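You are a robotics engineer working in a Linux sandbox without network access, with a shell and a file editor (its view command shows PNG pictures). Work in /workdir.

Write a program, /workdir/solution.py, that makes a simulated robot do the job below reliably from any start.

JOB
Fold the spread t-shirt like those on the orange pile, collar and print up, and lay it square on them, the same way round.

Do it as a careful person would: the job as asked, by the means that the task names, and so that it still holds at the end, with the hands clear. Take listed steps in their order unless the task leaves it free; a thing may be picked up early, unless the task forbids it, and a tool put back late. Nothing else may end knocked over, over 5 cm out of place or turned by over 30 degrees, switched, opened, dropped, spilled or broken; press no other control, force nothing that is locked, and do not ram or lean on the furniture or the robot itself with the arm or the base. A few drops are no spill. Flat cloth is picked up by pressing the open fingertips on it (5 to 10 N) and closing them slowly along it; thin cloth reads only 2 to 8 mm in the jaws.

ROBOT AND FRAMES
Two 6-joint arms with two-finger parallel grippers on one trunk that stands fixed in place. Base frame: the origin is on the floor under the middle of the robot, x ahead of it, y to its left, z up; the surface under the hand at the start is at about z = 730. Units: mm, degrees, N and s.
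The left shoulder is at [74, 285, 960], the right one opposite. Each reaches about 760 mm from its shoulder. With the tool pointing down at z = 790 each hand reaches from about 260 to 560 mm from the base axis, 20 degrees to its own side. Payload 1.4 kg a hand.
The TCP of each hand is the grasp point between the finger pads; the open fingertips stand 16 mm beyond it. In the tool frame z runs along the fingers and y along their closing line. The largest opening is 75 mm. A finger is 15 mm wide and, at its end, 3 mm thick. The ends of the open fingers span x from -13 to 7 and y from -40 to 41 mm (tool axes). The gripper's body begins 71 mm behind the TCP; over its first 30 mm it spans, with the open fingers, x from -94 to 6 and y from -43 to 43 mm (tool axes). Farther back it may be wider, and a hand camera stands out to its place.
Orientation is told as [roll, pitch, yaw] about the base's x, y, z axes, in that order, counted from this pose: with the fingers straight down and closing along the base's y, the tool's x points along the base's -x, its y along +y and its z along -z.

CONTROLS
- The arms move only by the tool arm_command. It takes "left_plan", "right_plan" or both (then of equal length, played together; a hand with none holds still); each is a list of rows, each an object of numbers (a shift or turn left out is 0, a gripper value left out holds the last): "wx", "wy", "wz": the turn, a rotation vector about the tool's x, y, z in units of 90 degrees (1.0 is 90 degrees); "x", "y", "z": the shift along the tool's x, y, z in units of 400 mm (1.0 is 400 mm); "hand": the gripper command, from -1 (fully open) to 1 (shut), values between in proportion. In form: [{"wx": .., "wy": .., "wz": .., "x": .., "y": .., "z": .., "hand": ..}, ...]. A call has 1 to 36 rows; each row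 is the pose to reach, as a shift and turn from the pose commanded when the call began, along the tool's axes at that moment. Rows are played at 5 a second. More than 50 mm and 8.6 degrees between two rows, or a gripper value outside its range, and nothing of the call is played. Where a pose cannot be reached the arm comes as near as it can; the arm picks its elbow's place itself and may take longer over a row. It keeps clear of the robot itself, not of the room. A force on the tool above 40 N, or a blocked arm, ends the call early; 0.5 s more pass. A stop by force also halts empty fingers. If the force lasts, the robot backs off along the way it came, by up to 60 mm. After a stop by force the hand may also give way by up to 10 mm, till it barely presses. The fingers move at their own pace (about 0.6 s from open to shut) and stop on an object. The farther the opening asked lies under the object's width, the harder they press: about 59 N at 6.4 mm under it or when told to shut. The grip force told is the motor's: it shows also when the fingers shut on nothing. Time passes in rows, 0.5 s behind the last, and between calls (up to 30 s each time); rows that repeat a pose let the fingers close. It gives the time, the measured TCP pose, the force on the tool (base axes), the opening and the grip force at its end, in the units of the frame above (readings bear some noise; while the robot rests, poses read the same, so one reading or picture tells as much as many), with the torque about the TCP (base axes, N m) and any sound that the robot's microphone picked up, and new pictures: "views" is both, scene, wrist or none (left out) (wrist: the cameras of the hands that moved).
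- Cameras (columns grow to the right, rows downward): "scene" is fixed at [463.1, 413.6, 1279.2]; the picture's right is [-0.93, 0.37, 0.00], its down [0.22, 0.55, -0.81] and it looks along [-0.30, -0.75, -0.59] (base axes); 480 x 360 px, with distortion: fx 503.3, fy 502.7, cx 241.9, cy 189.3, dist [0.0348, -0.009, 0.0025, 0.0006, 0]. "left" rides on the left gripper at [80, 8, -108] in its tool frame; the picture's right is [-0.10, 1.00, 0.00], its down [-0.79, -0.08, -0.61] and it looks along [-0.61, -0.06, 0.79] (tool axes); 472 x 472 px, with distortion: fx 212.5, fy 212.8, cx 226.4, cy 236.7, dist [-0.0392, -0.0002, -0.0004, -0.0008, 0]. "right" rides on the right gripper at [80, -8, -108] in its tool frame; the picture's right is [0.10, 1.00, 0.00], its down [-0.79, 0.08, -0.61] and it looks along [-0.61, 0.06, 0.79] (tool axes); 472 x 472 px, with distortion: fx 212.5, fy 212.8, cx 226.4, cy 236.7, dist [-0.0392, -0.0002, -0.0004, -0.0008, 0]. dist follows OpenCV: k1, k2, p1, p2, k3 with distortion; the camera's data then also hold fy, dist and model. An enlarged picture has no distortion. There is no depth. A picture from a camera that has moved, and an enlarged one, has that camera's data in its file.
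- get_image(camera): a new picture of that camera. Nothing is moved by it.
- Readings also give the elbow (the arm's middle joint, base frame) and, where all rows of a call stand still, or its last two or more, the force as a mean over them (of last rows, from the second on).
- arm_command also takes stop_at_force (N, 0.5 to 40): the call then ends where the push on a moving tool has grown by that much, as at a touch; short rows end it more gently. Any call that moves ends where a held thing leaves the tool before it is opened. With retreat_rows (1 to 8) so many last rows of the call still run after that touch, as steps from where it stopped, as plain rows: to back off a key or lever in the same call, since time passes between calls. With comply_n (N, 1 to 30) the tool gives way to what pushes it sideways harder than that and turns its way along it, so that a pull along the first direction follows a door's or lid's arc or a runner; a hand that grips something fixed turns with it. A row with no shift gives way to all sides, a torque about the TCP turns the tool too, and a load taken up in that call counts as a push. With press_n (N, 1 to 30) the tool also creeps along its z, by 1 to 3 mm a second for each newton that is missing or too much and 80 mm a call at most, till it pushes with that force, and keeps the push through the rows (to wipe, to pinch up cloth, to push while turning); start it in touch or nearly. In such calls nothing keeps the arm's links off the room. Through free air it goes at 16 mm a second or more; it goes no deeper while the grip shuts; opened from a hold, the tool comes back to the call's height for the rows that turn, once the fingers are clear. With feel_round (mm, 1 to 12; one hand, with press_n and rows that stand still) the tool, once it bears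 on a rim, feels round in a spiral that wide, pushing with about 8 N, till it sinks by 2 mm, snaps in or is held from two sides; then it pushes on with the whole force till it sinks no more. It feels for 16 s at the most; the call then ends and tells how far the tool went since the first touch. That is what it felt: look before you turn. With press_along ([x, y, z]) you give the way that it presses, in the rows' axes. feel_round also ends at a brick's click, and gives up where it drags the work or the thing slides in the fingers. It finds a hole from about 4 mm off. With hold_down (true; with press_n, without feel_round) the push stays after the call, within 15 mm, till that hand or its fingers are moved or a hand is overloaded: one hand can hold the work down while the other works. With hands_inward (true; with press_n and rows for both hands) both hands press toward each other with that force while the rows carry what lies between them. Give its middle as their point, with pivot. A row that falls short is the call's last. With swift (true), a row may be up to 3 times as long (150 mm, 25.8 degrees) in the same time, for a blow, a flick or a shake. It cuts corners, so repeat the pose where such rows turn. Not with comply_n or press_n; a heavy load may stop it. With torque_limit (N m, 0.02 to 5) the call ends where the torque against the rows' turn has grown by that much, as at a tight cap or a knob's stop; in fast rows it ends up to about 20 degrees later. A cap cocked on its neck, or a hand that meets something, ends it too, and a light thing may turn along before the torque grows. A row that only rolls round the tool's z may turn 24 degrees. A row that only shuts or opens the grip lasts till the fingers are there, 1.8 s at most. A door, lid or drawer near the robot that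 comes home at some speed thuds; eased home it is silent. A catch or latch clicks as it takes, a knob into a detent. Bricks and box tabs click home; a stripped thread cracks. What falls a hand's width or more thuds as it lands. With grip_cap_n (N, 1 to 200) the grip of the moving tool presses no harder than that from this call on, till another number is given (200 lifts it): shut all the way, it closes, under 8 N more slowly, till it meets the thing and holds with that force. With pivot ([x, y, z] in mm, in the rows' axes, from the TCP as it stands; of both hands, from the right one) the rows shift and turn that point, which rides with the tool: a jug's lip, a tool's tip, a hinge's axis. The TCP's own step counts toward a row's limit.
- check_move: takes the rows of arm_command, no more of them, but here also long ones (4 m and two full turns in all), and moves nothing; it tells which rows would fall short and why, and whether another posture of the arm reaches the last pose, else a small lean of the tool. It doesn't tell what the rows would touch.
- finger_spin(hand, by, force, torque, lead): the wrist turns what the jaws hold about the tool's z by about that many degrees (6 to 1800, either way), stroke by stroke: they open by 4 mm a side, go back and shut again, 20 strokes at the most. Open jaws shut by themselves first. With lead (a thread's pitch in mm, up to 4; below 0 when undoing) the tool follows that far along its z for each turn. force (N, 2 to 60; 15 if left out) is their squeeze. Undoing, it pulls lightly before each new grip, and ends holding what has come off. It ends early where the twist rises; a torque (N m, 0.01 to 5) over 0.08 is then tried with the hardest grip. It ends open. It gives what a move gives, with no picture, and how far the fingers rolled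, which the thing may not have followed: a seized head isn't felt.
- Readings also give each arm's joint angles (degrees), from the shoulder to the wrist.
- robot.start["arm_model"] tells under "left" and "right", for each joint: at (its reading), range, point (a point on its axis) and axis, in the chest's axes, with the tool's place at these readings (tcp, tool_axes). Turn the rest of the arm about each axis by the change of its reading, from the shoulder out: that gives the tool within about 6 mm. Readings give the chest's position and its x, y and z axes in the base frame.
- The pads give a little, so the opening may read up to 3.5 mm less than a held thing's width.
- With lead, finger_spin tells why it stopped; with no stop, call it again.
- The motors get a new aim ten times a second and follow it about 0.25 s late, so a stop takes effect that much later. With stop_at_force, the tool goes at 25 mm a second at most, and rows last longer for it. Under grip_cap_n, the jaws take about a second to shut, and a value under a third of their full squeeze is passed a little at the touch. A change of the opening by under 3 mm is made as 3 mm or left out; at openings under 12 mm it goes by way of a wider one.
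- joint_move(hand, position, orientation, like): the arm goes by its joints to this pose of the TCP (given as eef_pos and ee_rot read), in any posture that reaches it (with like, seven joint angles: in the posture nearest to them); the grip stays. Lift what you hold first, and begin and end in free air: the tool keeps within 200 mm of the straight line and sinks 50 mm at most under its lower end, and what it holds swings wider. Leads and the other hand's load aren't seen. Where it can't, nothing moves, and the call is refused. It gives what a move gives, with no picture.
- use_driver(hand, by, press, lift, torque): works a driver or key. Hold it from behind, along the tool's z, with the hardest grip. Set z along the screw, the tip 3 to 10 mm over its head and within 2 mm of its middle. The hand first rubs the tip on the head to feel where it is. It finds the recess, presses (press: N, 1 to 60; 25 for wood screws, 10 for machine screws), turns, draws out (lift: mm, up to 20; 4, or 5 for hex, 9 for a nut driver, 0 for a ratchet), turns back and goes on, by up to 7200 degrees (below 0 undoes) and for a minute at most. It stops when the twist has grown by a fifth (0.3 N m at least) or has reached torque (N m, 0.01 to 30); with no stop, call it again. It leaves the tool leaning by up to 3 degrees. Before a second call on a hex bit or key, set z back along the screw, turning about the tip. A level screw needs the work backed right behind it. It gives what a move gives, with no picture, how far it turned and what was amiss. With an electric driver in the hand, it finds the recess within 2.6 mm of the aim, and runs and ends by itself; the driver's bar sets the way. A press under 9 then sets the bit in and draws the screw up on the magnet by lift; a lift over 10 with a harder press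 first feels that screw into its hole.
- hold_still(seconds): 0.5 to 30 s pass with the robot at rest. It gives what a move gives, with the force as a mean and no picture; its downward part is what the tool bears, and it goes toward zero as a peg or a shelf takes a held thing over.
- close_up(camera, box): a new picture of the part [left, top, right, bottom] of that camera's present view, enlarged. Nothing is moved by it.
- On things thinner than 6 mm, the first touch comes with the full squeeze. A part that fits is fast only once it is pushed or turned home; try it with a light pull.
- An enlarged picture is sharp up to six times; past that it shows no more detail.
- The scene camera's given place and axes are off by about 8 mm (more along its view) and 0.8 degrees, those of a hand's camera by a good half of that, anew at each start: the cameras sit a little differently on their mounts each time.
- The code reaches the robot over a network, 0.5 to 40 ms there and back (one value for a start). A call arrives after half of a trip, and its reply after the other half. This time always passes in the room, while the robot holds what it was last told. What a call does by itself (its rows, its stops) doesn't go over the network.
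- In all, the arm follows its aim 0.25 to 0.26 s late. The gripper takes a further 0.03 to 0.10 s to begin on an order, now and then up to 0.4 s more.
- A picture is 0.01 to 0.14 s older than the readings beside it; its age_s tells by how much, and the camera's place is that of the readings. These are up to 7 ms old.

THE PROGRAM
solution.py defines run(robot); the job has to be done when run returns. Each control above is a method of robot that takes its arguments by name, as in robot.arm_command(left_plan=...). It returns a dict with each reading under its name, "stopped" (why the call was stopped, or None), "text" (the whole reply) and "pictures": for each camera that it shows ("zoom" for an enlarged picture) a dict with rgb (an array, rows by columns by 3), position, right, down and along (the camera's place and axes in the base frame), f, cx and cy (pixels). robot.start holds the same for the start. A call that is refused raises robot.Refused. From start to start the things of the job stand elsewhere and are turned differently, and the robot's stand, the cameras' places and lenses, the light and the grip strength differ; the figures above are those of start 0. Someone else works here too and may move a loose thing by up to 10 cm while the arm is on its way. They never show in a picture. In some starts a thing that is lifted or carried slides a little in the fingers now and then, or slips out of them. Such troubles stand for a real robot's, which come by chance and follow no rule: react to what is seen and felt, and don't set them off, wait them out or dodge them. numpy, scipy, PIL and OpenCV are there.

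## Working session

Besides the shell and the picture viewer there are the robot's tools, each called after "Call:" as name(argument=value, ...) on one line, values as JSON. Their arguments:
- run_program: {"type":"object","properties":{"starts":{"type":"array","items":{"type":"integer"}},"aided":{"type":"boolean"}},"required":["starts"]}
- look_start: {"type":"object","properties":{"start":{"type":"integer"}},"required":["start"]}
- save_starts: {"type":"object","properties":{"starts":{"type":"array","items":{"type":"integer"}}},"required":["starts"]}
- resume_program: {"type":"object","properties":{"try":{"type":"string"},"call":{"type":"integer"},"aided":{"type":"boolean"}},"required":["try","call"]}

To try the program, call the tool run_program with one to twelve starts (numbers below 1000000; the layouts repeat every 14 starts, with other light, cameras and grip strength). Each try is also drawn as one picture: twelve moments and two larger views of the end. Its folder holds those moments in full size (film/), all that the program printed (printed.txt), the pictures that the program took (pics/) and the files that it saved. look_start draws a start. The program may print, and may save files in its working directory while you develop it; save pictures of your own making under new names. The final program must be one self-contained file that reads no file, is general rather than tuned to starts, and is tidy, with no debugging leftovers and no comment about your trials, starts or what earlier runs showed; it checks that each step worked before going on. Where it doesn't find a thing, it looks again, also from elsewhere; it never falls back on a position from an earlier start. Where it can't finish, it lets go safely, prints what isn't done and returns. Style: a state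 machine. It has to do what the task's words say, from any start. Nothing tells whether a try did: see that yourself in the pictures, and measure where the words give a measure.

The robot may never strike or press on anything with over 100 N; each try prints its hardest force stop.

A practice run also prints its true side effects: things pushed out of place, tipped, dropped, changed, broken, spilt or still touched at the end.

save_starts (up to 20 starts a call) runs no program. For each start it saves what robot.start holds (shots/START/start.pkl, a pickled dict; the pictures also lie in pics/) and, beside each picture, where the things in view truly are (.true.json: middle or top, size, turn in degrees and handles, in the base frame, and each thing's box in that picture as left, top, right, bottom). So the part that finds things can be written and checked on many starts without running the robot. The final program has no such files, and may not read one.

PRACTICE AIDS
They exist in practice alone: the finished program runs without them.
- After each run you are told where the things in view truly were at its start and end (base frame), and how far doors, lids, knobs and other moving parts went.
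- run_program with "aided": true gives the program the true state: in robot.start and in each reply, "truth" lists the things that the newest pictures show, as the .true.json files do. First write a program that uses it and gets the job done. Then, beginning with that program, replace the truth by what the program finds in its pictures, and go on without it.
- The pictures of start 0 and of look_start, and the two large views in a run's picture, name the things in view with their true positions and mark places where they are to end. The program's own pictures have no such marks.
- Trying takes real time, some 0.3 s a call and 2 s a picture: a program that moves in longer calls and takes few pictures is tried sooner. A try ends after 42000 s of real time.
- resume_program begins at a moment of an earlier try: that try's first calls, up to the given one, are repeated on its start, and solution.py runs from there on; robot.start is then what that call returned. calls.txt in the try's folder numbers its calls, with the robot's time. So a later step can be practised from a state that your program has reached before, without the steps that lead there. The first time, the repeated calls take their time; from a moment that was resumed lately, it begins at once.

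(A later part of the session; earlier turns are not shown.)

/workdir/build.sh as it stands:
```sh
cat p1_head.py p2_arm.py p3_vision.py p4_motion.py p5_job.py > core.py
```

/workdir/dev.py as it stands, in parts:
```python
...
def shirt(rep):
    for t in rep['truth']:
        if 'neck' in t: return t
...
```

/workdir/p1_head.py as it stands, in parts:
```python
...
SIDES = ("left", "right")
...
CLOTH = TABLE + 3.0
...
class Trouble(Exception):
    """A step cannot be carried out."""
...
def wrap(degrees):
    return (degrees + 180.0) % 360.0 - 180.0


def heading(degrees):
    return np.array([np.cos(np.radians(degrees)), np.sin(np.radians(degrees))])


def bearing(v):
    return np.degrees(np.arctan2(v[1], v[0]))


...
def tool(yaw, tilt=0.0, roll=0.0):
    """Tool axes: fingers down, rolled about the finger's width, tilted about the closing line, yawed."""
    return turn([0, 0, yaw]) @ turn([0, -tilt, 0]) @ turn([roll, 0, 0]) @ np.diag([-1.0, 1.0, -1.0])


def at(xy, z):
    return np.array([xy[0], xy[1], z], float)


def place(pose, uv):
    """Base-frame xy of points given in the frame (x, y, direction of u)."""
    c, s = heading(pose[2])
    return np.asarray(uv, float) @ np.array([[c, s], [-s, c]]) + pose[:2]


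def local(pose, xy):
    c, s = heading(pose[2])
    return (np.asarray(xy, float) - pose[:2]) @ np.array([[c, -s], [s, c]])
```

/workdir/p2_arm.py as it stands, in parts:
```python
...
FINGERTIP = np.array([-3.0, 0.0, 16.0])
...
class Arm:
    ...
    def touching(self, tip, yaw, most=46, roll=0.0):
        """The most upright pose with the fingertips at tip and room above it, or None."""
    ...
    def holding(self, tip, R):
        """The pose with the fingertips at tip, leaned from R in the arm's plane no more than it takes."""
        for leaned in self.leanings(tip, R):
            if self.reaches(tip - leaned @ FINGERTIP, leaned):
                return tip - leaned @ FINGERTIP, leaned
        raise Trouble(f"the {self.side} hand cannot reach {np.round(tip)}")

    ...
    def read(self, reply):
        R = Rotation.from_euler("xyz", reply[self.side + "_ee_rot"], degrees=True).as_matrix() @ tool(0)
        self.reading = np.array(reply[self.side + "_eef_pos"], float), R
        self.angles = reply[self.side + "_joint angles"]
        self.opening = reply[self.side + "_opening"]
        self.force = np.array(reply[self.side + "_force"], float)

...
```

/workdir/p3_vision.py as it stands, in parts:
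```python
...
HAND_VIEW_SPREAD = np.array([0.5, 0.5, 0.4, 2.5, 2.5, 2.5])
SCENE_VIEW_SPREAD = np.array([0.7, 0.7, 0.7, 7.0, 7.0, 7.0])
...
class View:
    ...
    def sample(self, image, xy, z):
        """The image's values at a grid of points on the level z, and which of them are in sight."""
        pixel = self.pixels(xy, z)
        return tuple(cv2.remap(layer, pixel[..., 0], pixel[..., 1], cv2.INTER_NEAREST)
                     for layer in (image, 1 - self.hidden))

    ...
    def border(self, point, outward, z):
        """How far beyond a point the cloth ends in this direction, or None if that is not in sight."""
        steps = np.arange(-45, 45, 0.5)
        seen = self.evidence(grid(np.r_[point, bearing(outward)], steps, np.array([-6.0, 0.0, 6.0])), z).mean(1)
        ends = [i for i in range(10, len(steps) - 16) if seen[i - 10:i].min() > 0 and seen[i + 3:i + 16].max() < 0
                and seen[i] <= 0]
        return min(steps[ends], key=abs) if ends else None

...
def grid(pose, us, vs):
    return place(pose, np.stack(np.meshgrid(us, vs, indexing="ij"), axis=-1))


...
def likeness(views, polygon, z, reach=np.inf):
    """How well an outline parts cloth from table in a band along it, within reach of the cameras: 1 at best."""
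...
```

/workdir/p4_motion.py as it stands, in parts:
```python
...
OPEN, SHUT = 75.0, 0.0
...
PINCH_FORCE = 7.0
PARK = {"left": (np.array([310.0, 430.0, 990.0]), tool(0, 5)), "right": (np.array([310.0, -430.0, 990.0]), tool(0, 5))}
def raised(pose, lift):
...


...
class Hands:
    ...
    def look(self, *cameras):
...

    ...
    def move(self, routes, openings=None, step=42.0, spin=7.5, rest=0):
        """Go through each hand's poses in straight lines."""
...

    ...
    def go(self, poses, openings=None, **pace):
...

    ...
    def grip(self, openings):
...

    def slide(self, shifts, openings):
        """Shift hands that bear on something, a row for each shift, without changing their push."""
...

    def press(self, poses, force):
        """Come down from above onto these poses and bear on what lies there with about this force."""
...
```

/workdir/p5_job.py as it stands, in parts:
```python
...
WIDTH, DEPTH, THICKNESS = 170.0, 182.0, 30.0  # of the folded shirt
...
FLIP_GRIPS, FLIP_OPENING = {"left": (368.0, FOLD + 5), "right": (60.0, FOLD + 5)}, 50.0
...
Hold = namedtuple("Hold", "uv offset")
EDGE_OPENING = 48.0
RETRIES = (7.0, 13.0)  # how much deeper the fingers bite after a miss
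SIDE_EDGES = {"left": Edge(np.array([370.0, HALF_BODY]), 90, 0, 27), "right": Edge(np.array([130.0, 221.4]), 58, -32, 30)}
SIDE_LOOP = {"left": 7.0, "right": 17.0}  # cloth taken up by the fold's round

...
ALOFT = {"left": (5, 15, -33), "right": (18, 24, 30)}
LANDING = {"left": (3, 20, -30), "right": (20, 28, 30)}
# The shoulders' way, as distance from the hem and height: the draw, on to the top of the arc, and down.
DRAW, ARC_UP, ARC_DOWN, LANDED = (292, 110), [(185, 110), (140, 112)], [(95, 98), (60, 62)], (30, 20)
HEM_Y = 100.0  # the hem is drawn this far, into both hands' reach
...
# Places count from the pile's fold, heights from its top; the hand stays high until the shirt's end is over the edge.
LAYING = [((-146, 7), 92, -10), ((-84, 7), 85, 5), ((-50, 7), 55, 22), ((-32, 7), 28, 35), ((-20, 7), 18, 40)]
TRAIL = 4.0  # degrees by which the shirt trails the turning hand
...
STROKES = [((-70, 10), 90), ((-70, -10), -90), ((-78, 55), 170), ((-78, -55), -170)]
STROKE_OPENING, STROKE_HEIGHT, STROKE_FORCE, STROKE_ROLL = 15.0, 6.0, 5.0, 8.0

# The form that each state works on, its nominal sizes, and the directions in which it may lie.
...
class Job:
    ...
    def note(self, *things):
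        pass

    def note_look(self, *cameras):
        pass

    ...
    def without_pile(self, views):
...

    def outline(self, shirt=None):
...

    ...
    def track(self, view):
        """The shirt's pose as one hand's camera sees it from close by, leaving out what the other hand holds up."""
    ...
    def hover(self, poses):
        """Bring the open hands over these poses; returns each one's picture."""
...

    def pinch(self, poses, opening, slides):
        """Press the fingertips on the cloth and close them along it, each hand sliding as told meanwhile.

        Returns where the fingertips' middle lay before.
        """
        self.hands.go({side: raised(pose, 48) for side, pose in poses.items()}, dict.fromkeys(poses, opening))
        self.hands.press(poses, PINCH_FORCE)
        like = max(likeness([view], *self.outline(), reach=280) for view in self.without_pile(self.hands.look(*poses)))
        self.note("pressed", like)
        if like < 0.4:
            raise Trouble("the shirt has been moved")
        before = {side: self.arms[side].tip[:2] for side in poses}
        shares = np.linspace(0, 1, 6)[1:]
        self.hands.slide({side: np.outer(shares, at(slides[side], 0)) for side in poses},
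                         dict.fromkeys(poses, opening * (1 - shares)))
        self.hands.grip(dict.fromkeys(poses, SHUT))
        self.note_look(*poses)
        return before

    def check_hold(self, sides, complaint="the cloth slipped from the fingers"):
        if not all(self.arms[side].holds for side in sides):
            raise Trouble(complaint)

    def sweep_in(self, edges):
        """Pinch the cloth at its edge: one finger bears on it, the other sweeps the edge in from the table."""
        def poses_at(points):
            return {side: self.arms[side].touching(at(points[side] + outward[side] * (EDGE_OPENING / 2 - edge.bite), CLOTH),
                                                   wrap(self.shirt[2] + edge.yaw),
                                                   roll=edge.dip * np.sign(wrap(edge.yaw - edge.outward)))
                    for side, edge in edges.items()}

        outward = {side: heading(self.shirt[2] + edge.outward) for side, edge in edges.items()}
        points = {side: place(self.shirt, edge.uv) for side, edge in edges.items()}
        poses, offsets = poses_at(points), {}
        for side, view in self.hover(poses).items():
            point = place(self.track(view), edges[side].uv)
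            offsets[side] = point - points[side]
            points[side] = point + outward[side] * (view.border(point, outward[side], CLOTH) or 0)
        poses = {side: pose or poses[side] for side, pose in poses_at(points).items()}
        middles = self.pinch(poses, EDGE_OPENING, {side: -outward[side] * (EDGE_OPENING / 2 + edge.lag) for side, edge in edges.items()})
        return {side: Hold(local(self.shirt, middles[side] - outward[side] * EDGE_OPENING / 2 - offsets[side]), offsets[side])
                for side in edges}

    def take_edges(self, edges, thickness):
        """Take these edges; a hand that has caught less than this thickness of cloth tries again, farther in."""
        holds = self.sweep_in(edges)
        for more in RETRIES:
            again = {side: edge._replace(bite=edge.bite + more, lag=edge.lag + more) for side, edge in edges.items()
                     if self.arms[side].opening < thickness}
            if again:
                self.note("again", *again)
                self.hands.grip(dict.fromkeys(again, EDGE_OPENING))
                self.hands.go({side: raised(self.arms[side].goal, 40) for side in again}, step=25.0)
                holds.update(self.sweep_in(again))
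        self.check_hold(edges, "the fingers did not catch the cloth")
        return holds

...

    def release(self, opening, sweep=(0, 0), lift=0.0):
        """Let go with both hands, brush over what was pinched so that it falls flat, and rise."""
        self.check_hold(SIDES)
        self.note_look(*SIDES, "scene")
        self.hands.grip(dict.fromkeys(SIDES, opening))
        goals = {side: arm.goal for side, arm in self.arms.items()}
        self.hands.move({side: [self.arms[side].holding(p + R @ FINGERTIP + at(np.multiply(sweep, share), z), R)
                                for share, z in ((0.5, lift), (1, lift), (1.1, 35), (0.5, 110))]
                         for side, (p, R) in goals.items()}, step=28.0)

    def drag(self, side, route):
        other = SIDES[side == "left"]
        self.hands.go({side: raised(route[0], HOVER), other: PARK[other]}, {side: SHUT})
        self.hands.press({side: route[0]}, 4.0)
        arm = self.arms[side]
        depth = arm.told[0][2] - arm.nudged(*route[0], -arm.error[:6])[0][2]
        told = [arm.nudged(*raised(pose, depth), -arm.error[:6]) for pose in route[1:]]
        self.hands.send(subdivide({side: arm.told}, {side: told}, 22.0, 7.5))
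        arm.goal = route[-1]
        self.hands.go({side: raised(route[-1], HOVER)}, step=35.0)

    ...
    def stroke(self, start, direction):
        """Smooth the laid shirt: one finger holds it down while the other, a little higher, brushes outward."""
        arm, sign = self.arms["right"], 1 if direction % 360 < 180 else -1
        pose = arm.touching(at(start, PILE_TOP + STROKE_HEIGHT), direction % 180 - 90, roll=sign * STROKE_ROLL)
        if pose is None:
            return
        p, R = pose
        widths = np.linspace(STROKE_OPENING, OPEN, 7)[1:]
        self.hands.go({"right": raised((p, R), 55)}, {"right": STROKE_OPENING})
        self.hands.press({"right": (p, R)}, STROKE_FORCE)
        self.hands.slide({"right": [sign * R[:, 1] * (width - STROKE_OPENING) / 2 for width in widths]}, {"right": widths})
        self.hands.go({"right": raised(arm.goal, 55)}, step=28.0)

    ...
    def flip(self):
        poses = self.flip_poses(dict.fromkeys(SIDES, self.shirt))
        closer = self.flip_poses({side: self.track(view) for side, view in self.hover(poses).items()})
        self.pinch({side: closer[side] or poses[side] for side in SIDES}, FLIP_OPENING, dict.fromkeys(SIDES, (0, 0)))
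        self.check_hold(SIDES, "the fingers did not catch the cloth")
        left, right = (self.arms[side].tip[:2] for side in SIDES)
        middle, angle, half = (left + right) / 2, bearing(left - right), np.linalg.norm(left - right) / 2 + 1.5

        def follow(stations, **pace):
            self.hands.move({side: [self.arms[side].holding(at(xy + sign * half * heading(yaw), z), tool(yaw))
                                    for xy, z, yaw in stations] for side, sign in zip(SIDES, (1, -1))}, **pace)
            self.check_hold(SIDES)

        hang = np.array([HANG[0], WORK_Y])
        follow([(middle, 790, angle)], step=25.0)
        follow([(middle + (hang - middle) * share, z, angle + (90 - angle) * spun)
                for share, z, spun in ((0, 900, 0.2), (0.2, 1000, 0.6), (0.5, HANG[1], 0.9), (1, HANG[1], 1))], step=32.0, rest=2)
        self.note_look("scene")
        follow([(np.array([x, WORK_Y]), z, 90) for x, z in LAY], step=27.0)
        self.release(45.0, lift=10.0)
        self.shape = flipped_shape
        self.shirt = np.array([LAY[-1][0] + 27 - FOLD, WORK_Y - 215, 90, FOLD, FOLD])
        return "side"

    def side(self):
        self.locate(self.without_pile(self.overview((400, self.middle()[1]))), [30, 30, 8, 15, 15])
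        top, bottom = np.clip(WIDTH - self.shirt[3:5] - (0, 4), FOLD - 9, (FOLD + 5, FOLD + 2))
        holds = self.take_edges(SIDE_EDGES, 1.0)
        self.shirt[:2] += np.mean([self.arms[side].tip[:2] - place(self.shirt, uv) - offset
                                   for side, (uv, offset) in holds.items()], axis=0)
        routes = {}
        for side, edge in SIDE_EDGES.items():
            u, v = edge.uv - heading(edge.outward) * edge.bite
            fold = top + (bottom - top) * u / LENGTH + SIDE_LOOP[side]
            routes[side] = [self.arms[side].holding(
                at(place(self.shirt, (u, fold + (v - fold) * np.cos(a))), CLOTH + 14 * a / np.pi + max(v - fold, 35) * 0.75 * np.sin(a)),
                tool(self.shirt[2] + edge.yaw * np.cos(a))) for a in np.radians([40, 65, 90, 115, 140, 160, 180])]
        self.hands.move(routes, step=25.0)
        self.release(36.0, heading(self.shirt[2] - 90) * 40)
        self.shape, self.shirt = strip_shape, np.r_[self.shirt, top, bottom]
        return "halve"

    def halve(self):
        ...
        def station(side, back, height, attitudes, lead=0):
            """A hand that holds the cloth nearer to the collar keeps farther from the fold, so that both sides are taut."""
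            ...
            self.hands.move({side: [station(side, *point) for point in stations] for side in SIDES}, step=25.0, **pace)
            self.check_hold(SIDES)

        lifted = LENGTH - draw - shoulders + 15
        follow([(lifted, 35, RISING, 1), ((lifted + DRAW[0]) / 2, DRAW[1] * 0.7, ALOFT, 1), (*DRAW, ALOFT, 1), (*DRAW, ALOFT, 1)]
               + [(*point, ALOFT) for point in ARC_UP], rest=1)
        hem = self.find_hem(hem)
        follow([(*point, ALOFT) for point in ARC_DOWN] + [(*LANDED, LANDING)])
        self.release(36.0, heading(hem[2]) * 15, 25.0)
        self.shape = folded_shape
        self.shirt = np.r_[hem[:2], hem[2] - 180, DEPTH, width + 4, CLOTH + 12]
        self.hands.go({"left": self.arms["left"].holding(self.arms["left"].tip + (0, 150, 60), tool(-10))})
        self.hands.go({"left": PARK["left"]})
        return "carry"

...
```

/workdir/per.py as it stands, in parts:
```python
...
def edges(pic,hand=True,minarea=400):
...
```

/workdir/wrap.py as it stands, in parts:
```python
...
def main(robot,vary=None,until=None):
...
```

```bash
cd /workdir && cat p3_vision.py; cat t53.py; cat wrap.py
```

```text
# ---------------------------------------------------------------- pictures

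ARM_SPREAD = np.array([1.0, 1.0, 1.8, 2.5, 2.2, 2.2, 0.6, 0.6, 0.6, 4.0, 4.0, 4.0])
HAND_VIEW_SPREAD = np.array([0.5, 0.5, 0.4, 2.5, 2.5, 2.5])
SCENE_VIEW_SPREAD = np.array([0.7, 0.7, 0.7, 7.0, 7.0, 7.0])
FINGER_OUTLINES = ([(155, 190), (192, 190), (188, 300), (30, 310), (70, 265)],
                   [(268, 190), (305, 190), (385, 265), (420, 310), (268, 300)])
SHUT_FINGER_OUTLINE = [(185, 188), (275, 188), (360, 300), (100, 300)]


class View:
    """One picture: its orange patches, their outlines as rays, and the camera's place."""

    def __init__(self, picture, arm=None):
        self.arm = arm
        self.origin = np.array(picture["position"], float)
        self.axes = np.array([picture["right"], picture["down"], picture["along"]], float).T
        self.lens = np.array([[picture["f"], 0, picture["cx"]],
                              [0, picture.get("fy", picture["f"]), picture["cy"]], [0, 0, 1]])
        self.distortion = np.array(picture.get("dist", np.zeros(5)), float)
        self.rgb = cv2.GaussianBlur(picture["rgb"].astype(np.float32), (0, 0), 0.7)
        self.hidden = np.zeros(self.rgb.shape[:2], np.uint8)
        self.spread = SCENE_VIEW_SPREAD
        if arm:
            self.spread = HAND_VIEW_SPREAD
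            R = arm.reading[1]
            mount = np.block([[R, np.zeros((3, 3))], [np.zeros((3, 3)), R]])
            self.coupling = np.hstack([arm.twists(*arm.reading, self.origin), mount])
            self.hidden[298:] = 1
            for outline in FINGER_OUTLINES if arm.opening > 70 else [SHUT_FINGER_OUTLINE]:
                cv2.fillPoly(self.hidden, [np.array(outline)], 1)
            if 15 < arm.opening <= 70:
                cv2.fillPoly(self.hidden, [cv2.convexHull(np.vstack(FINGER_OUTLINES))], 1)
        orange = self.orange()
        contours = [c for c in cv2.findContours(orange, cv2.RETR_EXTERNAL, cv2.CHAIN_APPROX_NONE)[0]
                    if cv2.contourArea(c) > 200]
        self.cloth = cv2.drawContours(np.zeros_like(orange), contours, -1, 1, -1)
        self.printed = cv2.erode(self.cloth, np.ones((7, 7), np.uint8)) & (1 - orange)
        self.edge = self.rays(np.vstack([np.zeros((0, 2))] + [self.refine(c[:, 0]) for c in contours])[::3])

    def orange(self):
        """The pixels that are much warmer than the grey table; glare pales the cloth, so bright ones need less."""
        red, green, blue = np.moveaxis(self.rgb, 2, 0)
        warmth = (red - blue) / (red + green + blue + 12)
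        grey = (warmth < 0.14) & (red + green + blue > 200) & (self.hidden == 0)
        cast = np.median(warmth[grey]) if grey.sum() > 500 else 0.0
        least = cast + np.interp(red, [40, 100, 190, 235], [0.25, 0.19, 0.165, 0.125])
        found = (warmth > least) & (red > 1.08 * green) & (self.hidden == 0)
        return cv2.morphologyEx(found.astype(np.uint8), cv2.MORPH_OPEN, np.ones((3, 3), np.uint8))

    def refine(self, contour):
        """Sub-pixel points where the cloth borders on the table."""
        along = (np.roll(contour, -3, 0) - np.roll(contour, 3, 0)).astype(float)
        normal = along[:, ::-1] * [-1, 1] / (np.linalg.norm(along, axis=1)[:, None] + 1e-9)
        steps = np.arange(-4, 4.1, 0.5)
        grid = (contour[:, None] + normal[:, None] * steps[:, None]).astype(np.float32)
        profile = cv2.remap(self.rgb, grid[..., 0], grid[..., 1], cv2.INTER_LINEAR)
        inner, outer = profile[:, :3].mean(1), profile[:, -2:].mean(1)
        cast = (outer[:, 0] + 3) / (outer[:, 2] + 3)
        tint = profile[..., 0] - np.clip(cast, 0.6, 1.6)[:, None] * profile[..., 2]
        high, low = tint[:, :3].mean(1), tint[:, -2:].mean(1)
        share = np.clip((tint - low[:, None]) / np.maximum(high - low, 1)[:, None], 0, 1)
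        offset = steps[0] - 0.25 + 0.5 * share.sum(1)
        fringe = cv2.dilate(np.pad(self.hidden, 1, constant_values=1), np.ones((9, 9), np.uint8))[1:-1, 1:-1]
        good = ((high - low > 15) & (cast < 1.6) & (np.abs(offset) < 2.5) & (outer.sum(1) > 0.4 * inner.sum(1))
                & (fringe[contour[:, 1], contour[:, 0]] == 0))
        return (contour + normal * offset[:, None])[good]

    def rays(self, pixels):
        if len(pixels) == 0:
            return np.zeros((0, 3))
        flat = cv2.undistortPoints(np.asarray(pixels, float).reshape(-1, 1, 2), self.lens, self.distortion)[:, 0]
        return np.c_[flat, np.ones(len(flat))]

    def error(self):
        return self.coupling @ self.arm.error if self.arm else np.zeros(6)

    def camera(self, error=None):
        error = self.error() if error is None else error
        return self.origin + error[3:], turn(error[:3]) @ self.axes

    def ground(self, rays, z, error=None):
        """Where rays meet the level z."""
        origin, axes = self.camera(error)
        d = rays @ axes.T
        return origin[:2] + d[:, :2] * ((z - origin[2]) / np.minimum(d[:, 2:], -0.02))

    def pixels(self, xy, z):
        """Where points on the level z appear; far off the picture if they are out of view."""
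        origin, axes = self.camera()
        d = (np.concatenate([xy, np.full_like(xy[..., :1], z)], axis=-1) - origin) @ axes
        flat = d[..., :2] / np.maximum(d[..., 2:], 1.0)
        r2 = (flat ** 2).sum(-1, keepdims=True)
        k1, k2 = self.distortion[:2]
        pixel = flat * (1 + k1 * r2 + k2 * r2 ** 2) * self.lens.diagonal()[:2] + self.lens[:2, 2]
        pixel[(r2[..., 0] > 3.5) | (d[..., 2] < 1)] = -9
        return pixel.astype(np.float32)

    def sample(self, image, xy, z):
        """The image's values at a grid of points on the level z, and which of them are in sight."""
        pixel = self.pixels(xy, z)
        return tuple(cv2.remap(layer, pixel[..., 0], pixel[..., 1], cv2.INTER_NEAREST)
                     for layer in (image, 1 - self.hidden))

    def evidence(self, xy, z):
        """1 where the grid shows cloth, -1 where it shows something else, 0 where it is hidden."""
        cloth, seen = self.sample(self.cloth, xy, z)
        return (2.0 * cloth - 1) * seen

    def ignore(self, polygon, z):
        """Forget what lies within or close to a polygon."""
        height, width = self.hidden.shape
        rows, columns = np.mgrid[2:height:4, 2:width:4]
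        near = depth_in(polygon, self.ground(self.rays(np.c_[columns.ravel(), rows.ravel()]), z)) > -20
        near = cv2.resize(near.reshape(rows.shape).astype(np.uint8), (width, height), interpolation=cv2.INTER_NEAREST)
        self.hidden |= near
        self.cloth &= 1 - near
        self.edge = self.edge[depth_in(polygon, self.ground(self.edge, z)) <= -20]

    def keep_edges(self, polygon, z):
        """Forget the outline points that lie outside a polygon."""
        self.edge = self.edge[depth_in(polygon, self.ground(self.edge, z)) > 0]

    def border(self, point, outward, z):
        """How far beyond a point the cloth ends in this direction, or None if that is not in sight."""
        steps = np.arange(-45, 45, 0.5)
        seen = self.evidence(grid(np.r_[point, bearing(outward)], steps, np.array([-6.0, 0.0, 6.0])), z).mean(1)
        ends = [i for i in range(10, len(steps) - 16) if seen[i - 10:i].min() > 0 and seen[i + 3:i + 16].max() < 0
                and seen[i] <= 0]
        return min(steps[ends], key=abs) if ends else None

    def ink(self, centre, z, radius=80.0):
        """The middle of the print that lies near a point, or None."""
        xy = grid(np.r_[centre, 0], *[np.arange(-radius, radius, 1.5)] * 2)
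        found = (self.sample(self.printed, xy, z)[0] > 0) & (np.linalg.norm(xy - centre, axis=2) < radius)
        return xy[found].mean(0) if found.sum() > 60 else None


def depth_in(polygon, points):
    """How far inside a polygon each point lies; negative outside."""
    outline = polygon.astype(np.float32)
    return np.array([cv2.pointPolygonTest(outline, (float(x), float(y)), True) for x, y in points])


def grid(pose, us, vs):
    return place(pose, np.stack(np.meshgrid(us, vs, indexing="ij"), axis=-1))


def nearest_on(polygon, points):
    """For each point: the nearest side, the place along it, that side's normal and the distance."""
    sides = np.roll(polygon, -1, 0) - polygon
    share = np.clip(((points[:, None] - polygon) * sides).sum(2) / ((sides ** 2).sum(1) + 1e-9), 0, 1)
    away = points[:, None] - polygon - share[..., None] * sides
    side = (away ** 2).sum(2).argmin(1)
    every = np.arange(len(points))
    away = away[every, side]
    distance = np.linalg.norm(away, axis=1)
    return side, share[every, side][:, None], away / (distance[:, None] + 1e-9), distance


def fit(shape, guess, spread, views, learn=False, rough=12.0):
    """Fit shape(parameters) -> (polygon, z) to the outlines in the views.

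    Each camera may be a little off; with learn, the arms' calibration is fitted too.  Returns
    the parameters, the calibration and each view's share of outline points that agree.
    """
    n = len(guess)
    arms = sorted({view.arm for view in views if view.arm and learn}, key=lambda arm: arm.side)
    column = {arm: n + 6 * len(views) + 12 * k for k, arm in enumerate(arms)}
    prior = np.concatenate([guess, np.zeros(6 * len(views) + 12 * len(arms))])
    weight = np.concatenate([spread] + [view.spread for view in views] + [ARM_SPREAD] * len(arms)) ** -2.0
    x = prior.copy()
    for arm in arms:
        x[column[arm]:column[arm] + 12] = arm.error
    for scale in np.r_[np.geomspace(rough, 1.0, 9), 1.0, 1.0]:
        polygon, z = shape(x[:n])
        moved = [shape(x[:n] + 0.01 * step) for step in np.eye(n)]
        normal_matrix, slope, agree = np.diag(weight), weight * (x - prior), []
        for k, view in enumerate(views):
            own = slice(n + 6 * k, n + 6 * k + 6)
            shared = slice(column[view.arm], column[view.arm] + 12) if view.arm in column else None
            error = x[own] + (view.coupling @ x[shared] if shared else view.error())
            points = view.ground(view.edge, z, error)
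            side, share, normal, distance = nearest_on(polygon, points)
            origin = view.camera(error)[0]
            ray = np.c_[points - origin[:2], np.full(len(points), z - origin[2])]
            lean = (ray[:, :2] * normal).sum(1) / ray[:, 2]
            plane = np.c_[normal, -lean]
            per_pixel = np.linalg.norm(ray, axis=1) * np.linalg.norm(plane, axis=1) / view.lens[0, 0]
            J = np.zeros((len(points), len(x)))
            J[:, own] = np.c_[np.radians(np.cross(ray, plane)), plane]
            if shared:
                J[:, shared] = J[:, own] @ view.coupling
            for i, (other, other_z) in enumerate(moved):
                change = (other - polygon) / 0.01
                change = change[side] * (1 - share) + change[(side + 1) % len(polygon)] * share
                J[:, i] = lean * (other_z - z) / 0.01 - (change * normal).sum(1)
            near = distance < 25 + 4 * scale
            noise = np.hypot(per_pixel, 0.8)
            w = near / (1 + (distance / noise / scale) ** 2) / (noise * max(1.5, scale)) ** 2
            normal_matrix += J.T @ (J * w[:, None])
            slope += J.T @ (w * distance)
            agree.append(np.sum(distance < 2.5 * noise) / max(near.sum(), 15))
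        x -= np.linalg.solve(normal_matrix, slope)
    return x[:n], {arm: x[column[arm]:column[arm] + 12] for arm in arms}, np.array(agree)


def likeness(views, polygon, z, reach=np.inf):
    """How well an outline parts cloth from table in a band along it, within reach of the cameras: 1 at best."""
    low, high = polygon.min(0) - 40, polygon.max(0) + 40
    xy = grid(np.zeros(3), np.arange(low[0], high[0], 7.0), np.arange(low[1], high[1], 7.0))
    depth = depth_in(polygon, xy.reshape(-1, 2)).reshape(xy.shape[:2])
    wanted = np.sign(depth) * ((np.abs(depth) > 10) & (np.abs(depth) < 40))
    votes = np.array([wanted * view.evidence(xy, z) * (np.linalg.norm(xy - view.origin[:2], axis=2) < reach)
                      for view in views])
    return float(np.mean([(side * votes).sum() / max(np.abs(side * votes).sum(), 1) for side in (wanted > 0, wanted < 0)]))


def mirrored(half, other=None):
    other = half if other is None else other
    return np.vstack([half, other[:0:-1] * [1, -1]])


def folded_half(top, bottom):
    """Half the pattern with its side folded in along a line from v = top (u = 0) to v = bottom (hem)."""
    u = np.interp(top + (bottom - top) * 0.06, PATTERN[2:7, 1], PATTERN[2:7, 0])
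    return np.vstack([PATTERN[:4], [(u, top + (bottom - top) * u / LENGTH), (LENGTH, bottom)]])


def spread_shape(p):
    return place(p, mirrored(PATTERN)), CLOTH


def flipped_shape(p):
    """The shirt with the side at negative v folded in."""
    return place(p, mirrored(PATTERN, folded_half(p[3], p[4]))), CLOTH + 1


def strip_shape(p):
    return place(p, mirrored(folded_half(p[5], p[6]), folded_half(p[3], p[4]))), CLOTH + 4


def folded_shape(p):
    """A shirt folded in two: its pose, then its length, its width and the height of its outline."""
    half = np.vstack([folded_half(p[4] / 2, p[4] / 2)[:-1], (p[3], p[4] / 2)])
    return place(p, mirrored(half)), p[5]


def search(views, outline, z, angles, cell=8.0):
    """The pose at which an outline best covers the cloth in the views, and how well (1 at best)."""
    xs, ys = np.arange(0, 950, cell), np.arange(-850, 850, cell)
    seen = sum(view.evidence(grid(np.zeros(3), xs, ys), z) for view in views)
    seen = np.clip(seen, -1, 1).astype(np.float32)
    centre, size, best = outline.mean(0), int(340 / cell), (-np.inf, None)
    for angle in angles:
        corners = place(np.array([0, 0, angle]), outline - centre) / cell + size
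        inside = cv2.fillPoly(np.zeros((2 * size + 1,) * 2, np.uint8), [np.round(corners[:, ::-1]).astype(np.int32)], 1)
        ring = cv2.dilate(inside, np.ones((9, 9), np.uint8)) - inside
        kernel = inside.astype(np.float32) - ring
        score = cv2.filter2D(seen, -1, kernel / np.abs(kernel).sum(), borderType=cv2.BORDER_CONSTANT)
        i, j = np.unravel_index(score.argmax(), score.shape)
        if score[i, j] > best[0]:
            best = score[i, j], np.r_[place(np.array([xs[i], ys[j], angle]), -centre), angle]
    return best[1], best[0]

# cloth beyond the inner finger along the closing line, in the pressed pictures
from show import *
for state,E in (('halve',SHOULDER_EDGES),('side',SIDE_EDGES)):
 for side in SIDES:
  out=[]
  for run in sys.argv[1:]:
   for d in sorted(glob.glob(f'runs/{run}_start*'),key=lambda d:int(d.split('start')[1])):
    job=pickle.loads(pickle.load(open(sorted(glob.glob(d+f'/state_*{state}.pkl'))[0],'rb'))[2]); d=d[5:]
    for v in [v for v in map(load,files(d,f'*{state}_{side}')[:9]) if 44<v.arm.opening<52][:2 if state=='halve' else 1]:
        tip=v.arm.tip; ang=job.shirt[2]+E[side].outward; inner=tip[:2]-heading(ang)*24
        v.hidden[:298]=0; v.cloth=v.orange()
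        us=np.arange(0,50,1.); e=v.evidence(grid(np.r_[inner[:2],ang],us,np.arange(-25,25,1.)),tip[2]+4)>0
        out.append('%s:%d'%(d.split('start')[1],(e.sum(1)>=5).sum()))
  print(state,side,' '.join(out))
"""Development wrapper: logs, pickles and variants around core.py."""
import os, pickle, time, traceback, glob, re, shutil
import numpy as np, cv2
import core
np.set_printoptions(precision=1,suppress=True,linewidth=200)
def log(*a):
    with open('log.txt','a') as f: print(*[round(float(x),2) if isinstance(x,float) else x for x in a],file=f)
class Spy:
    def __init__(s,robot): s.r=robot; s.start=robot.start; s.Refused=robot.Refused; s.job=None; s.state='start'; s.n=0; s.k=0; s.trace=[]; s.t0=time.time(); s.last=robot.start; s.keep(robot.start)
    def keep(s,rep):
        for name,pic in (rep.get('pictures') or {}).items():
            d={k:v for k,v in rep.items() if k not in('pictures','text','arm_model')}; d['cam']=name
            d['pic']=dict(pic,rgb=cv2.imencode('.png',pic['rgb'][...,::-1])[1])
            if s.job: d['error']={h:a.error.copy() for h,a in s.job.arms.items()}
            pickle.dump(d,open('v_%03d_%s_%s.pkl'%(s.k,s.state,name),'wb')); s.k+=1
        for t in rep.get('truth') or []:
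            if 'neck' in t:
                now=np.r_[t['centre'],t['top_z'],t['neck'],np.ravel([c[:2] for c in t['own_corners']])].astype(int)
                if np.abs(now-s.__dict__.get('tr',0)).max()>2: s.tr=now; log('      T mid',now[:3],'top',now[3],'neck',now[4:7],'hem',now[7:11],'slv',now[11:])
                break
    def __getattr__(s,name):
        f=getattr(s.r,name)
        def call(**kw):
            s.n+=1
            try: rep=f(**kw)
            except s.Refused as e: log('REFUSED',name,e); raise
            if name=='get_image': pass
            elif name=='check_move': log('  check',rep['text'][:200]); return rep
            elif name=='joint_move': log('  joint_move',kw['hand'],rep['stopped'])
            else:
                out=[]
                for h in core.SIDES:
                    if h+'_plan' in kw:
                        a=s.job.arms[h]; r=kw[h+'_plan'][-1]; p,R=a.told
                        told=(p+R@np.array([r['x'],r['y'],r['z']])*400,R@core.turn(np.array([r['wx'],r['wy'],r['wz']])*90))
                        a.read(rep); s.trace.append(dict(n=s.n,state=s.state,side=h,told=told,before=a.told,reading=a.reading,goal=a.goal,pose=a.pose,F=rep[h+'_force'],M=rep[h+'_wrist_torque'],press='press_n' in kw,rows=len(kw[h+'_plan']),op=rep[h+'_opening'],stop=rep['stopped']))
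                        out.append('%s tip%s err%s told%s F%s op %.1f/%.0f'%(h[0],a.tip.round().astype(int).tolist(),(a.pose[0]-a.goal[0]).round().astype(int).tolist(),(told[0]-a.reading[0]).round().astype(int).tolist(),np.round(rep[h+'_force']).astype(int).tolist(),rep[h+'_opening'],rep[h+'_grip_force']))
                log('  #%d t%.1f r%d %s%s'%(s.n,rep['time_s'],time.time()-s.t0,'P ' if 'press_n' in kw else '',' | '.join(out).replace(', ',',')),'STOP '+rep['stopped'] if rep['stopped'] else '')
                pickle.dump(s.trace,open('trace.pkl','wb'))
            s.last={**{k:v for k,v in s.last.items() if k not in('pictures','truth')},**rep}; s.keep(s.last)
            return rep
        return call
SOURCE='*'
def key(rep): return '%.1f_%.1f_%.1f'%(rep['time_s'],rep['left_eef_pos'][0],rep['right_eef_pos'][0])
def main(robot,vary=None,until=None):
    start=int(re.search(r'start(\d+)',os.getcwd()).group(1)); shutil.copy(core.__file__,'core_used.py')
    if vary: log('variant',vary(start))
    core.Job.note=lambda self,*a: log('  >',*a); core.Job.note_look=lambda self,*c: self.hands.look(*c)
    spy=Spy(robot); state='survey'
    if robot.start['time_s']>1:
        saved=[pickle.load(open(f,'rb')) for f in glob.glob('/workdir/runs/%s_start%d/state_*.pkl'%(SOURCE,start))]
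        t,state,blob=min(saved,key=lambda d:abs(d[0]-robot.start['time_s'])); job=pickle.loads(blob); job.hands.robot=spy; log('resumed',t,robot.start['time_s'],state)
    else: job=core.Job(spy)
    spy.job=job; n=0
    try:
        while state and state!=until and n<40:
            log('==',state,'after call',spy.n); spy.state=state; n+=1
            job.hands.robot=None; pickle.dump((spy.last['time_s'],state,pickle.dumps(job)),open('state_%02d_%s.pkl'%(n,state),'wb')); job.hands.robot=spy
            state=job.step(state) if hasattr(job,'step') else getattr(job,state)()
    except Exception as e:
        log(traceback.format_exc()); print(state,repr(e)[:150])
    print('end',state,'t=%.0f real=%.0f'%(spy.last['time_s'],time.time()-spy.t0))
```

```bash
cd /workdir && mkdir -p tmp/src048 && cp p1_head.py p2_arm.py p3_vision.py p4_motion.py p5_job.py tmp/src048/ && cp tmp/sol_048.py solution.py && python - <<'E'
import re
s=open('p3_vision.py').read()
s=s.replace('''        self.spread = SCENE_VIEW_SPREAD
        if arm:
            self.spread = HAND_VIEW_SPREAD
''','''        self.spread = SCENE_VIEW_SPREAD
        if arm:
            self.spread = HAND_VIEW_SPREAD
''')
s=s.replace('''        orange = self.orange()
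        contours''','''        self.warm = self.orange()
        orange = self.warm & (1 - self.hidden)
        contours''')
s=s.replace("found = (warmth > least) & (red > 1.08 * green) & (self.hidden == 0)","found = (warmth > least) & (red > 1.08 * green)")
s=s.replace('''    def ink(self, centre''','''    def overhang(self, finger, outward):
        """How far the cloth reaches beyond a fingertip that bears on it, toward the other finger."""
        xy = grid(np.r_[finger[:2], bearing(outward)], np.arange(0.0, 50.0), np.arange(-25.0, 25.0))
        return int((self.sample(self.warm, xy, finger[2] + 4)[0].sum(1) >= 5).sum())

    def ink(self, centre''')
open('p3_vision.py','w').write(s)

s=open('p5_job.py').read()
old=s[s.index("    def pinch(self"):s.index("    def check_hold")]
new='''    def press_on(self, poses, opening):
        """Press the open fingertips on the cloth; returns each hand's picture."""
        self.hands.go({side: raised(pose, 48) for side, pose in poses.items()}, dict.fromkeys(poses, opening))
        self.hands.press(poses, PINCH_FORCE)
        views = self.without_pile(self.hands.look(*poses))
        like = max(likeness([view], *self.outline(), reach=280) for view in views)
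        self.note("pressed", like)
        if like < 0.4:
            raise Trouble("the shirt has been moved")
        return dict(zip(poses, views))

    def pinch(self, slides, opening):
        """Close the fingertips slowly along the cloth, each hand sliding as told meanwhile."""
        shares = np.linspace(0, 1, 9)[1:]
        self.hands.slide({side: np.outer(shares, at(slide, 0)) for side, slide in slides.items()},
                         dict.fromkeys(slides, opening * (1 - shares)))
        self.hands.grip(dict.fromkeys(slides, SHUT))
        self.note_look(*slides)

'''
s=s.replace(old,new)
old=s[s.index("    def sweep_in(self"):s.index("    def take_edges")]
new='''    def sweep_in(self, edges):
        """Pinch the cloth at its edge: one finger bears on it, the other sweeps the edge in from the table."""
        def pose_at(side):
            edge = edges[side]
            return self.arms[side].touching(at(points[side] + outward[side] * (EDGE_OPENING / 2 - edge.bite), CLOTH),
                                            wrap(self.shirt[2] + edge.yaw), roll=edge.dip * np.sign(wrap(edge.yaw - edge.outward)))

        def inner_finger(side):
            return self.arms[side].tip - at(outward[side], 0) * EDGE_OPENING / 2

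        outward = {side: heading(self.shirt[2] + edge.outward) for side, edge in edges.items()}
        points = {side: place(self.shirt, edge.uv) for side, edge in edges.items()}
        poses, offsets = {side: pose_at(side) for side in edges}, {}
        for side, view in self.hover(poses).items():
            point = place(self.track(view), edges[side].uv)
            offsets[side] = point - points[side]
            points[side] = point + outward[side] * (view.border(point, outward[side], CLOTH) or 0)
            poses[side] = pose_at(side) or poses[side]
        for side, view in self.press_on(poses, EDGE_OPENING).items():
            bite = view.overhang(inner_finger(side), outward[side])
            self.note("overhang", side, bite)
            if bite < LEAST_BITE:
                points[side] = points[side] - outward[side] * min(edges[side].bite + 2 - bite, RETRIES[-1])
                self.hands.go({side: raised(poses[side], 25)}, step=25.0)
                view = self.press_on({side: pose_at(side) or poses[side]}, EDGE_OPENING)[side]
                self.note("overhang again", side, view.overhang(inner_finger(side), outward[side]))
        holds = {side: Hold(local(self.shirt, inner_finger(side)[:2] - offsets[side]), offsets[side]) for side in edges}
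        self.pinch({side: -outward[side] * (EDGE_OPENING / 2 + edge.lag) for side, edge in edges.items()}, EDGE_OPENING)
        return holds

'''
s=s.replace(old,new)
s=s.replace('''RETRIES = (7.0, 13.0)''','''LEAST_BITE = 20.0  # with less cloth than this between them, the fingers slide off the edge
RETRIES = (7.0, 13.0)''')
s=s.replace('''        self.pinch({side: closer[side] or poses[side] for side in SIDES}, FLIP_OPENING, dict.fromkeys(SIDES, (0, 0)))
''','''        self.press_on({side: closer[side] or poses[side] for side in SIDES}, FLIP_OPENING)
        self.pinch(dict.fromkeys(SIDES, (0, 0)), FLIP_OPENING)
''')
old=s[s.index("    def release(self"):s.index("    def drag(self")]
new='''    def release(self, sides, opening, sweep=(0, 0), lift=0.0):
        """Let go, brush over what was pinched so that it falls flat, and rise."""
        self.check_hold(sides)
        self.note_look(*sides, "scene")
        self.hands.grip(dict.fromkeys(sides, opening))
        goals = {side: self.arms[side].goal for side in sides}
        self.hands.move({side: [self.arms[side].holding(p + R @ FINGERTIP + at(np.multiply(sweep, share), z), R)
                                for share, z in ((0.5, lift), (1, lift), (1.1, 35), (0.5, 110))]
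                         for side, (p, R) in goals.items()}, step=28.0)

'''
s=s.replace(old,new)
s=s.replace("self.release(45.0, lift=10.0)","self.release(SIDES, 45.0, lift=10.0)")
s=s.replace("self.release(36.0, heading(self.shirt[2] - 90) * 40)","self.release(SIDES, 36.0, heading(self.shirt[2] - 90) * 40)")
old=s[s.index("        self.release(36.0, heading(hem[2]) * 15, 25.0)"):s.index('        return "carry"')]
new='''        self.release(["left"], 36.0, heading(hem[2]) * 15, 25.0)
        self.hands.go({"left": self.arms["left"].holding(self.arms["left"].tip + (0, 150, 60), tool(-10))})
        self.hands.go({"left": PARK["left"]})
        self.note_look("right", "scene")
        self.hands.go({"right": station("right", *LANDED, TIPPING)})
        self.release(["right"], 36.0, heading(hem[2]) * 15, 25.0)
        self.shape = folded_shape
        self.shirt = np.r_[hem[:2], hem[2] - 180, DEPTH, width + 4, CLOTH + 12]
'''
s=s.replace(old,new)
s=s.replace('''LANDING = {"left": (3, 20, -30), "right": (20, 28, 30)}
''','''LANDING = {"left": (3, 20, -30), "right": (20, 28, 30)}
TIPPING = {"right": (20, 15, -35)}  # once it is alone, the right hand leans toward the hem, and the collar falls that way
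''')
s=s.replace("LAYING = [((-146, 7), 92, -10), ((-84, 7), 85, 5), ((-50, 7), 55, 22), ((-32, 7), 28, 35), ((-20, 7), 18, 40)]","LAYING = [((-146, 7), 92, -10), ((-86, 7), 85, 5), ((-53, 7), 55, 22), ((-35, 7), 28, 35), ((-23, 7), 18, 40)]")
s=s.replace('''STROKE_OPENING, STROKE_HEIGHT, STROKE_FORCE, STROKE_ROLL = 15.0, 6.0, 5.0, 8.0
''','''STROKE_OPENING, STROKE_HEIGHT, STROKE_FORCE, STROKE_ROLL, STROKE_LAG = 15.0, 6.0, 5.0, 8.0, 4.0
''')
s=s.replace('''[sign * R[:, 1] * (width - STROKE_OPENING) / 2 for width in widths]''','''[sign * R[:, 1] * (STROKE_LAG + (width - STROKE_OPENING) / 2) for width in widths]''')
s=s.replace('SIDE_LOOP = {"left": 7.0, "right": 17.0}','SIDE_LOOP = {"left": 7.0, "right": 15.5}')
open('p5_job.py','w').write(s)
E
sh build.sh && python final.py && cat mock.py | head -120; cat tmp/sol_050.py
```

```text
import pickle,sys,copy,traceback
import core,os
if os.environ.get('VARY'): import solution
from core import *
np.set_printoptions(precision=0,suppress=True,linewidth=200)
L=pickle.load(open('tmp/layouts.pkl','rb'))
class Refused(Exception): pass
class Mock:
    Refused=Refused
    def __init__(s,k):
        s.start=pickle.load(open(f'shots/{k}/start.pkl','rb')); s.arms={h:Arm(h,s.start) for h in SIDES}
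        s.pose={h:s.arms[h].reading for h in SIDES}; s.op={h:75. for h in SIDES}; s.t=0; s.pile=np.r_[L[k][1][0]+90,L[k][1][1],180,187,166,785.]
        s.mount={}
        for h in SIDES:
            pic=s.start['pictures'][h]; p,R=s.pose[h]
            s.mount[h]=(R.T@(np.array(pic['position'])-p),R.T@np.array([pic['right'],pic['down'],pic['along']]).T)
        s.job=None; s.truth=L[k][0]; s.state='survey'; s.stats={}; s.calls=0; s.pics=0
    def reply(s,cams=()):
        r={'stopped':None,'text':'','time_s':s.t,'pictures':{}}
        for h in SIDES:
            p,R=s.pose[h]; r[h+'_eef_pos']=p; r[h+'_ee_rot']=Rotation.from_matrix(R@tool(0).T).as_euler('xyz',degrees=True)
            r[h+'_opening']=max(s.op[h],3.); r[h+'_force']=[0,0,max(0,(738-(p+R@FINGERTIP)[2])*.6)]; r[h+'_grip_force']=10; r[h+'_joint angles']=[0]*7
        for c in cams:
            s.pics+=1
            pic=dict(s.start['pictures'][c]); img=np.full_like(pic['rgb'],150)
            if c in SIDES:
                p,R=s.pose[c]; A=R@s.mount[c][1]; pic.update(position=p+R@s.mount[c][0],right=A[:,0],down=A[:,1],along=A[:,2])
            pic['rgb']=img; v=View(pic)
            u=np.mgrid[:img.shape[0],:img.shape[1]][::-1].reshape(2,-1).T; key=(c,)
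            if key not in s.__dict__.setdefault('rays',{}): s.rays[key]=v.rays(u)
            shirt=spread_shape(s.truth) if s.state=='survey' else s.job.shape(s.job.shirt)
            if s.state in('smooth','inspect'): s.pile[5]=820; shirt=folded_shape(s.pile)
            ink=(place(s.pile,[(100,-50),(145,-50),(145,50),(100,50)]),s.pile[5])
            for (poly,z),col in ((shirt,(220,120,50)),(folded_shape(s.pile),(220,120,50)),(ink,(90,70,140))):
                g=v.ground(s.rays[key],z); M=np.zeros((2400,2400),np.uint8); cv2.fillPoly(M,[np.round((poly+[200,1200]-0.5)*8).astype(np.int32)],1,shift=3)
                gi=np.clip(g+[200,1200],0,2399).astype(int); img.reshape(-1,3)[M[gi[:,1],gi[:,0]]>0]=col
            r['pictures'][c]=pic
        return r
    def get_image(s,camera): return {'pictures':s.reply([camera])['pictures']}
    def check_move(s,**kw): return {'text':'every row is in reach'}
    def joint_move(s,**kw): return s.reply()
    def hold_still(s,seconds): s.t+=seconds; return s.reply()
    def arm_command(s,left_plan=None,right_plan=None,views=None,**kw):
        plans={h:p for h,p in zip(SIDES,(left_plan,right_plan)) if p}; base=dict(s.pose); n=len(next(iter(plans.values()))); assert n<=36 and all(len(p)==n for p in plans.values())
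        st=s.stats.setdefault(s.state,dict(gap=999,bad=0,t=0)); st['t']+=n*.2+.5; s.calls+=1
        for i in range(n):
            for h,pl in plans.items():
                r=pl[i]; p,R=base[h]; q=(p+R@np.array([r['x'],r['y'],r['z']])*400,R@turn(np.array([r['wx'],r['wy'],r['wz']])*90))
                assert np.linalg.norm(q[0]-s.pose[h][0])<50 and np.linalg.norm(turn_of(q[1].T@s.pose[h][1]))<8.6
                s.pose[h]=q; s.op[h]=(1-r['hand'])*37.5 if 'hand' in r else s.op[h]
                a=s.arms[h].posture(*q)[0]; lim=s.arms[h].limits; c=q[0]+HAND_BALLS[:,:3]@q[1].T
                if a[2]<15 or np.any(a<lim[:,0]+1) or np.any(a>lim[:,1]-1) or np.any(np.linalg.norm(c-np.clip(c,*SHELF),axis=1)<HAND_BALLS[:,3]):
                    st['bad']+=1; st['eg']=(h,q[0].round().tolist(),a.round().tolist())
            st['gap']=min(st['gap'],round(gap(s.arms,s.pose)))
            s.__dict__.setdefault('all',[]).append((s.state,s.calls,i,dict(s.pose),dict(s.op)))
            if os.environ.get('GAP')==s.state: print(s.calls,i,round(gap(s.arms,s.pose)),[(s.pose[h][0].round().tolist(),round(np.degrees(np.arccos(-s.pose[h][1][2,2])))) for h in SIDES])
        s.t+=n*.2+.5
        return s.reply({'wrist':list(plans),'both':list(plans)+['scene'],'scene':['scene']}.get(views,()))
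core.FRICTION_LAG[:]=0.01
core.Arm.resync=lambda self: setattr(self,'told',self.reading)
for k in map(int,sys.argv[2:] or range(14)):
    if os.environ.get('VARY'): solution.vary(k)
    m=Mock(k); job=m.job=Job(m); state='survey'
    if sys.argv[1]=='v': job.note=lambda *a: print('   ',*a)
    try:
        n=0
        while state and n<14: m.state=state; state=job.step(state) if hasattr(job,'step') else getattr(job,state)(); n+=1
    except Trouble as e: print('TROUBLE',m.state,e)
    print(k,'t=%.0f calls %d pics %d'%(m.t,m.calls,m.pics),' '.join(f"{n}:{v['gap']}"+(f"!{v['bad']}{v['eg']}" if v['bad'] else '') for n,v in m.stats.items()))
    pickle.dump(m.all,open('tmp/poses.pkl','wb'))
import sys; sys.path.insert(0,'/workdir')
import wrap, core, cv2, numpy as np
grip=core.Hands.grip
def looking(hands,openings):
    grip(hands,openings)
    if len(openings)==2 and all(np.size(w)==1 and w==36.0 for w in openings.values()): hands.look('left','right')
core.Hands.grip=looking
def run(robot): wrap.main(robot)
```

```bash
cd /workdir && time python mock.py q 0 3 5 8 11 2>&1 | tail -20
```

```text
Done: the shirt lies on the pile, its size off by 3 mm and its edges by up to 2 mm
0 t=193 calls 125 pics 45 survey:46 shift:160 flip:75 side:53 halve:38 carry:245 lay:536 smooth:536 inspect:533
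Done: the shirt lies on the pile, its size off by 3 mm and its edges by up to 3 mm
3 t=202 calls 132 pics 45 survey:73 shift:173 flip:75 side:56 halve:38 carry:239 lay:496 smooth:498 inspect:513
Done: the shirt lies on the pile, its size off by 3 mm and its edges by up to 2 mm
5 t=201 calls 131 pics 45 survey:74 shift:172 flip:77 side:56 halve:36 carry:240 lay:467 smooth:480 inspect:528
Done: the shirt lies on the pile, its size off by 3 mm and its edges by up to 2 mm
8 t=215 calls 143 pics 48 survey:58 shift:128 flip:76 side:53 halve:33 carry:230 lay:455 smooth:468 inspect:531
Done: the shirt lies on the pile, its size off by 3 mm and its edges by up to 2 mm
11 t=218 calls 145 pics 48 survey:67 shift:170 flip:102 side:54 halve:34 carry:229 lay:441 smooth:457 inspect:528
real	0m33.899s
user	0m44.526s
sys	0m1.425s
```

```bash
cd /workdir && cat > tmp/sol_053.py <<'E'
import sys; sys.path.insert(0,'/workdir')
import wrap
def run(robot): wrap.main(robot)
E
cp tmp/sol_053.py solution.py; cp core.py tmp/core_053.py
```

```text
(no output)
```

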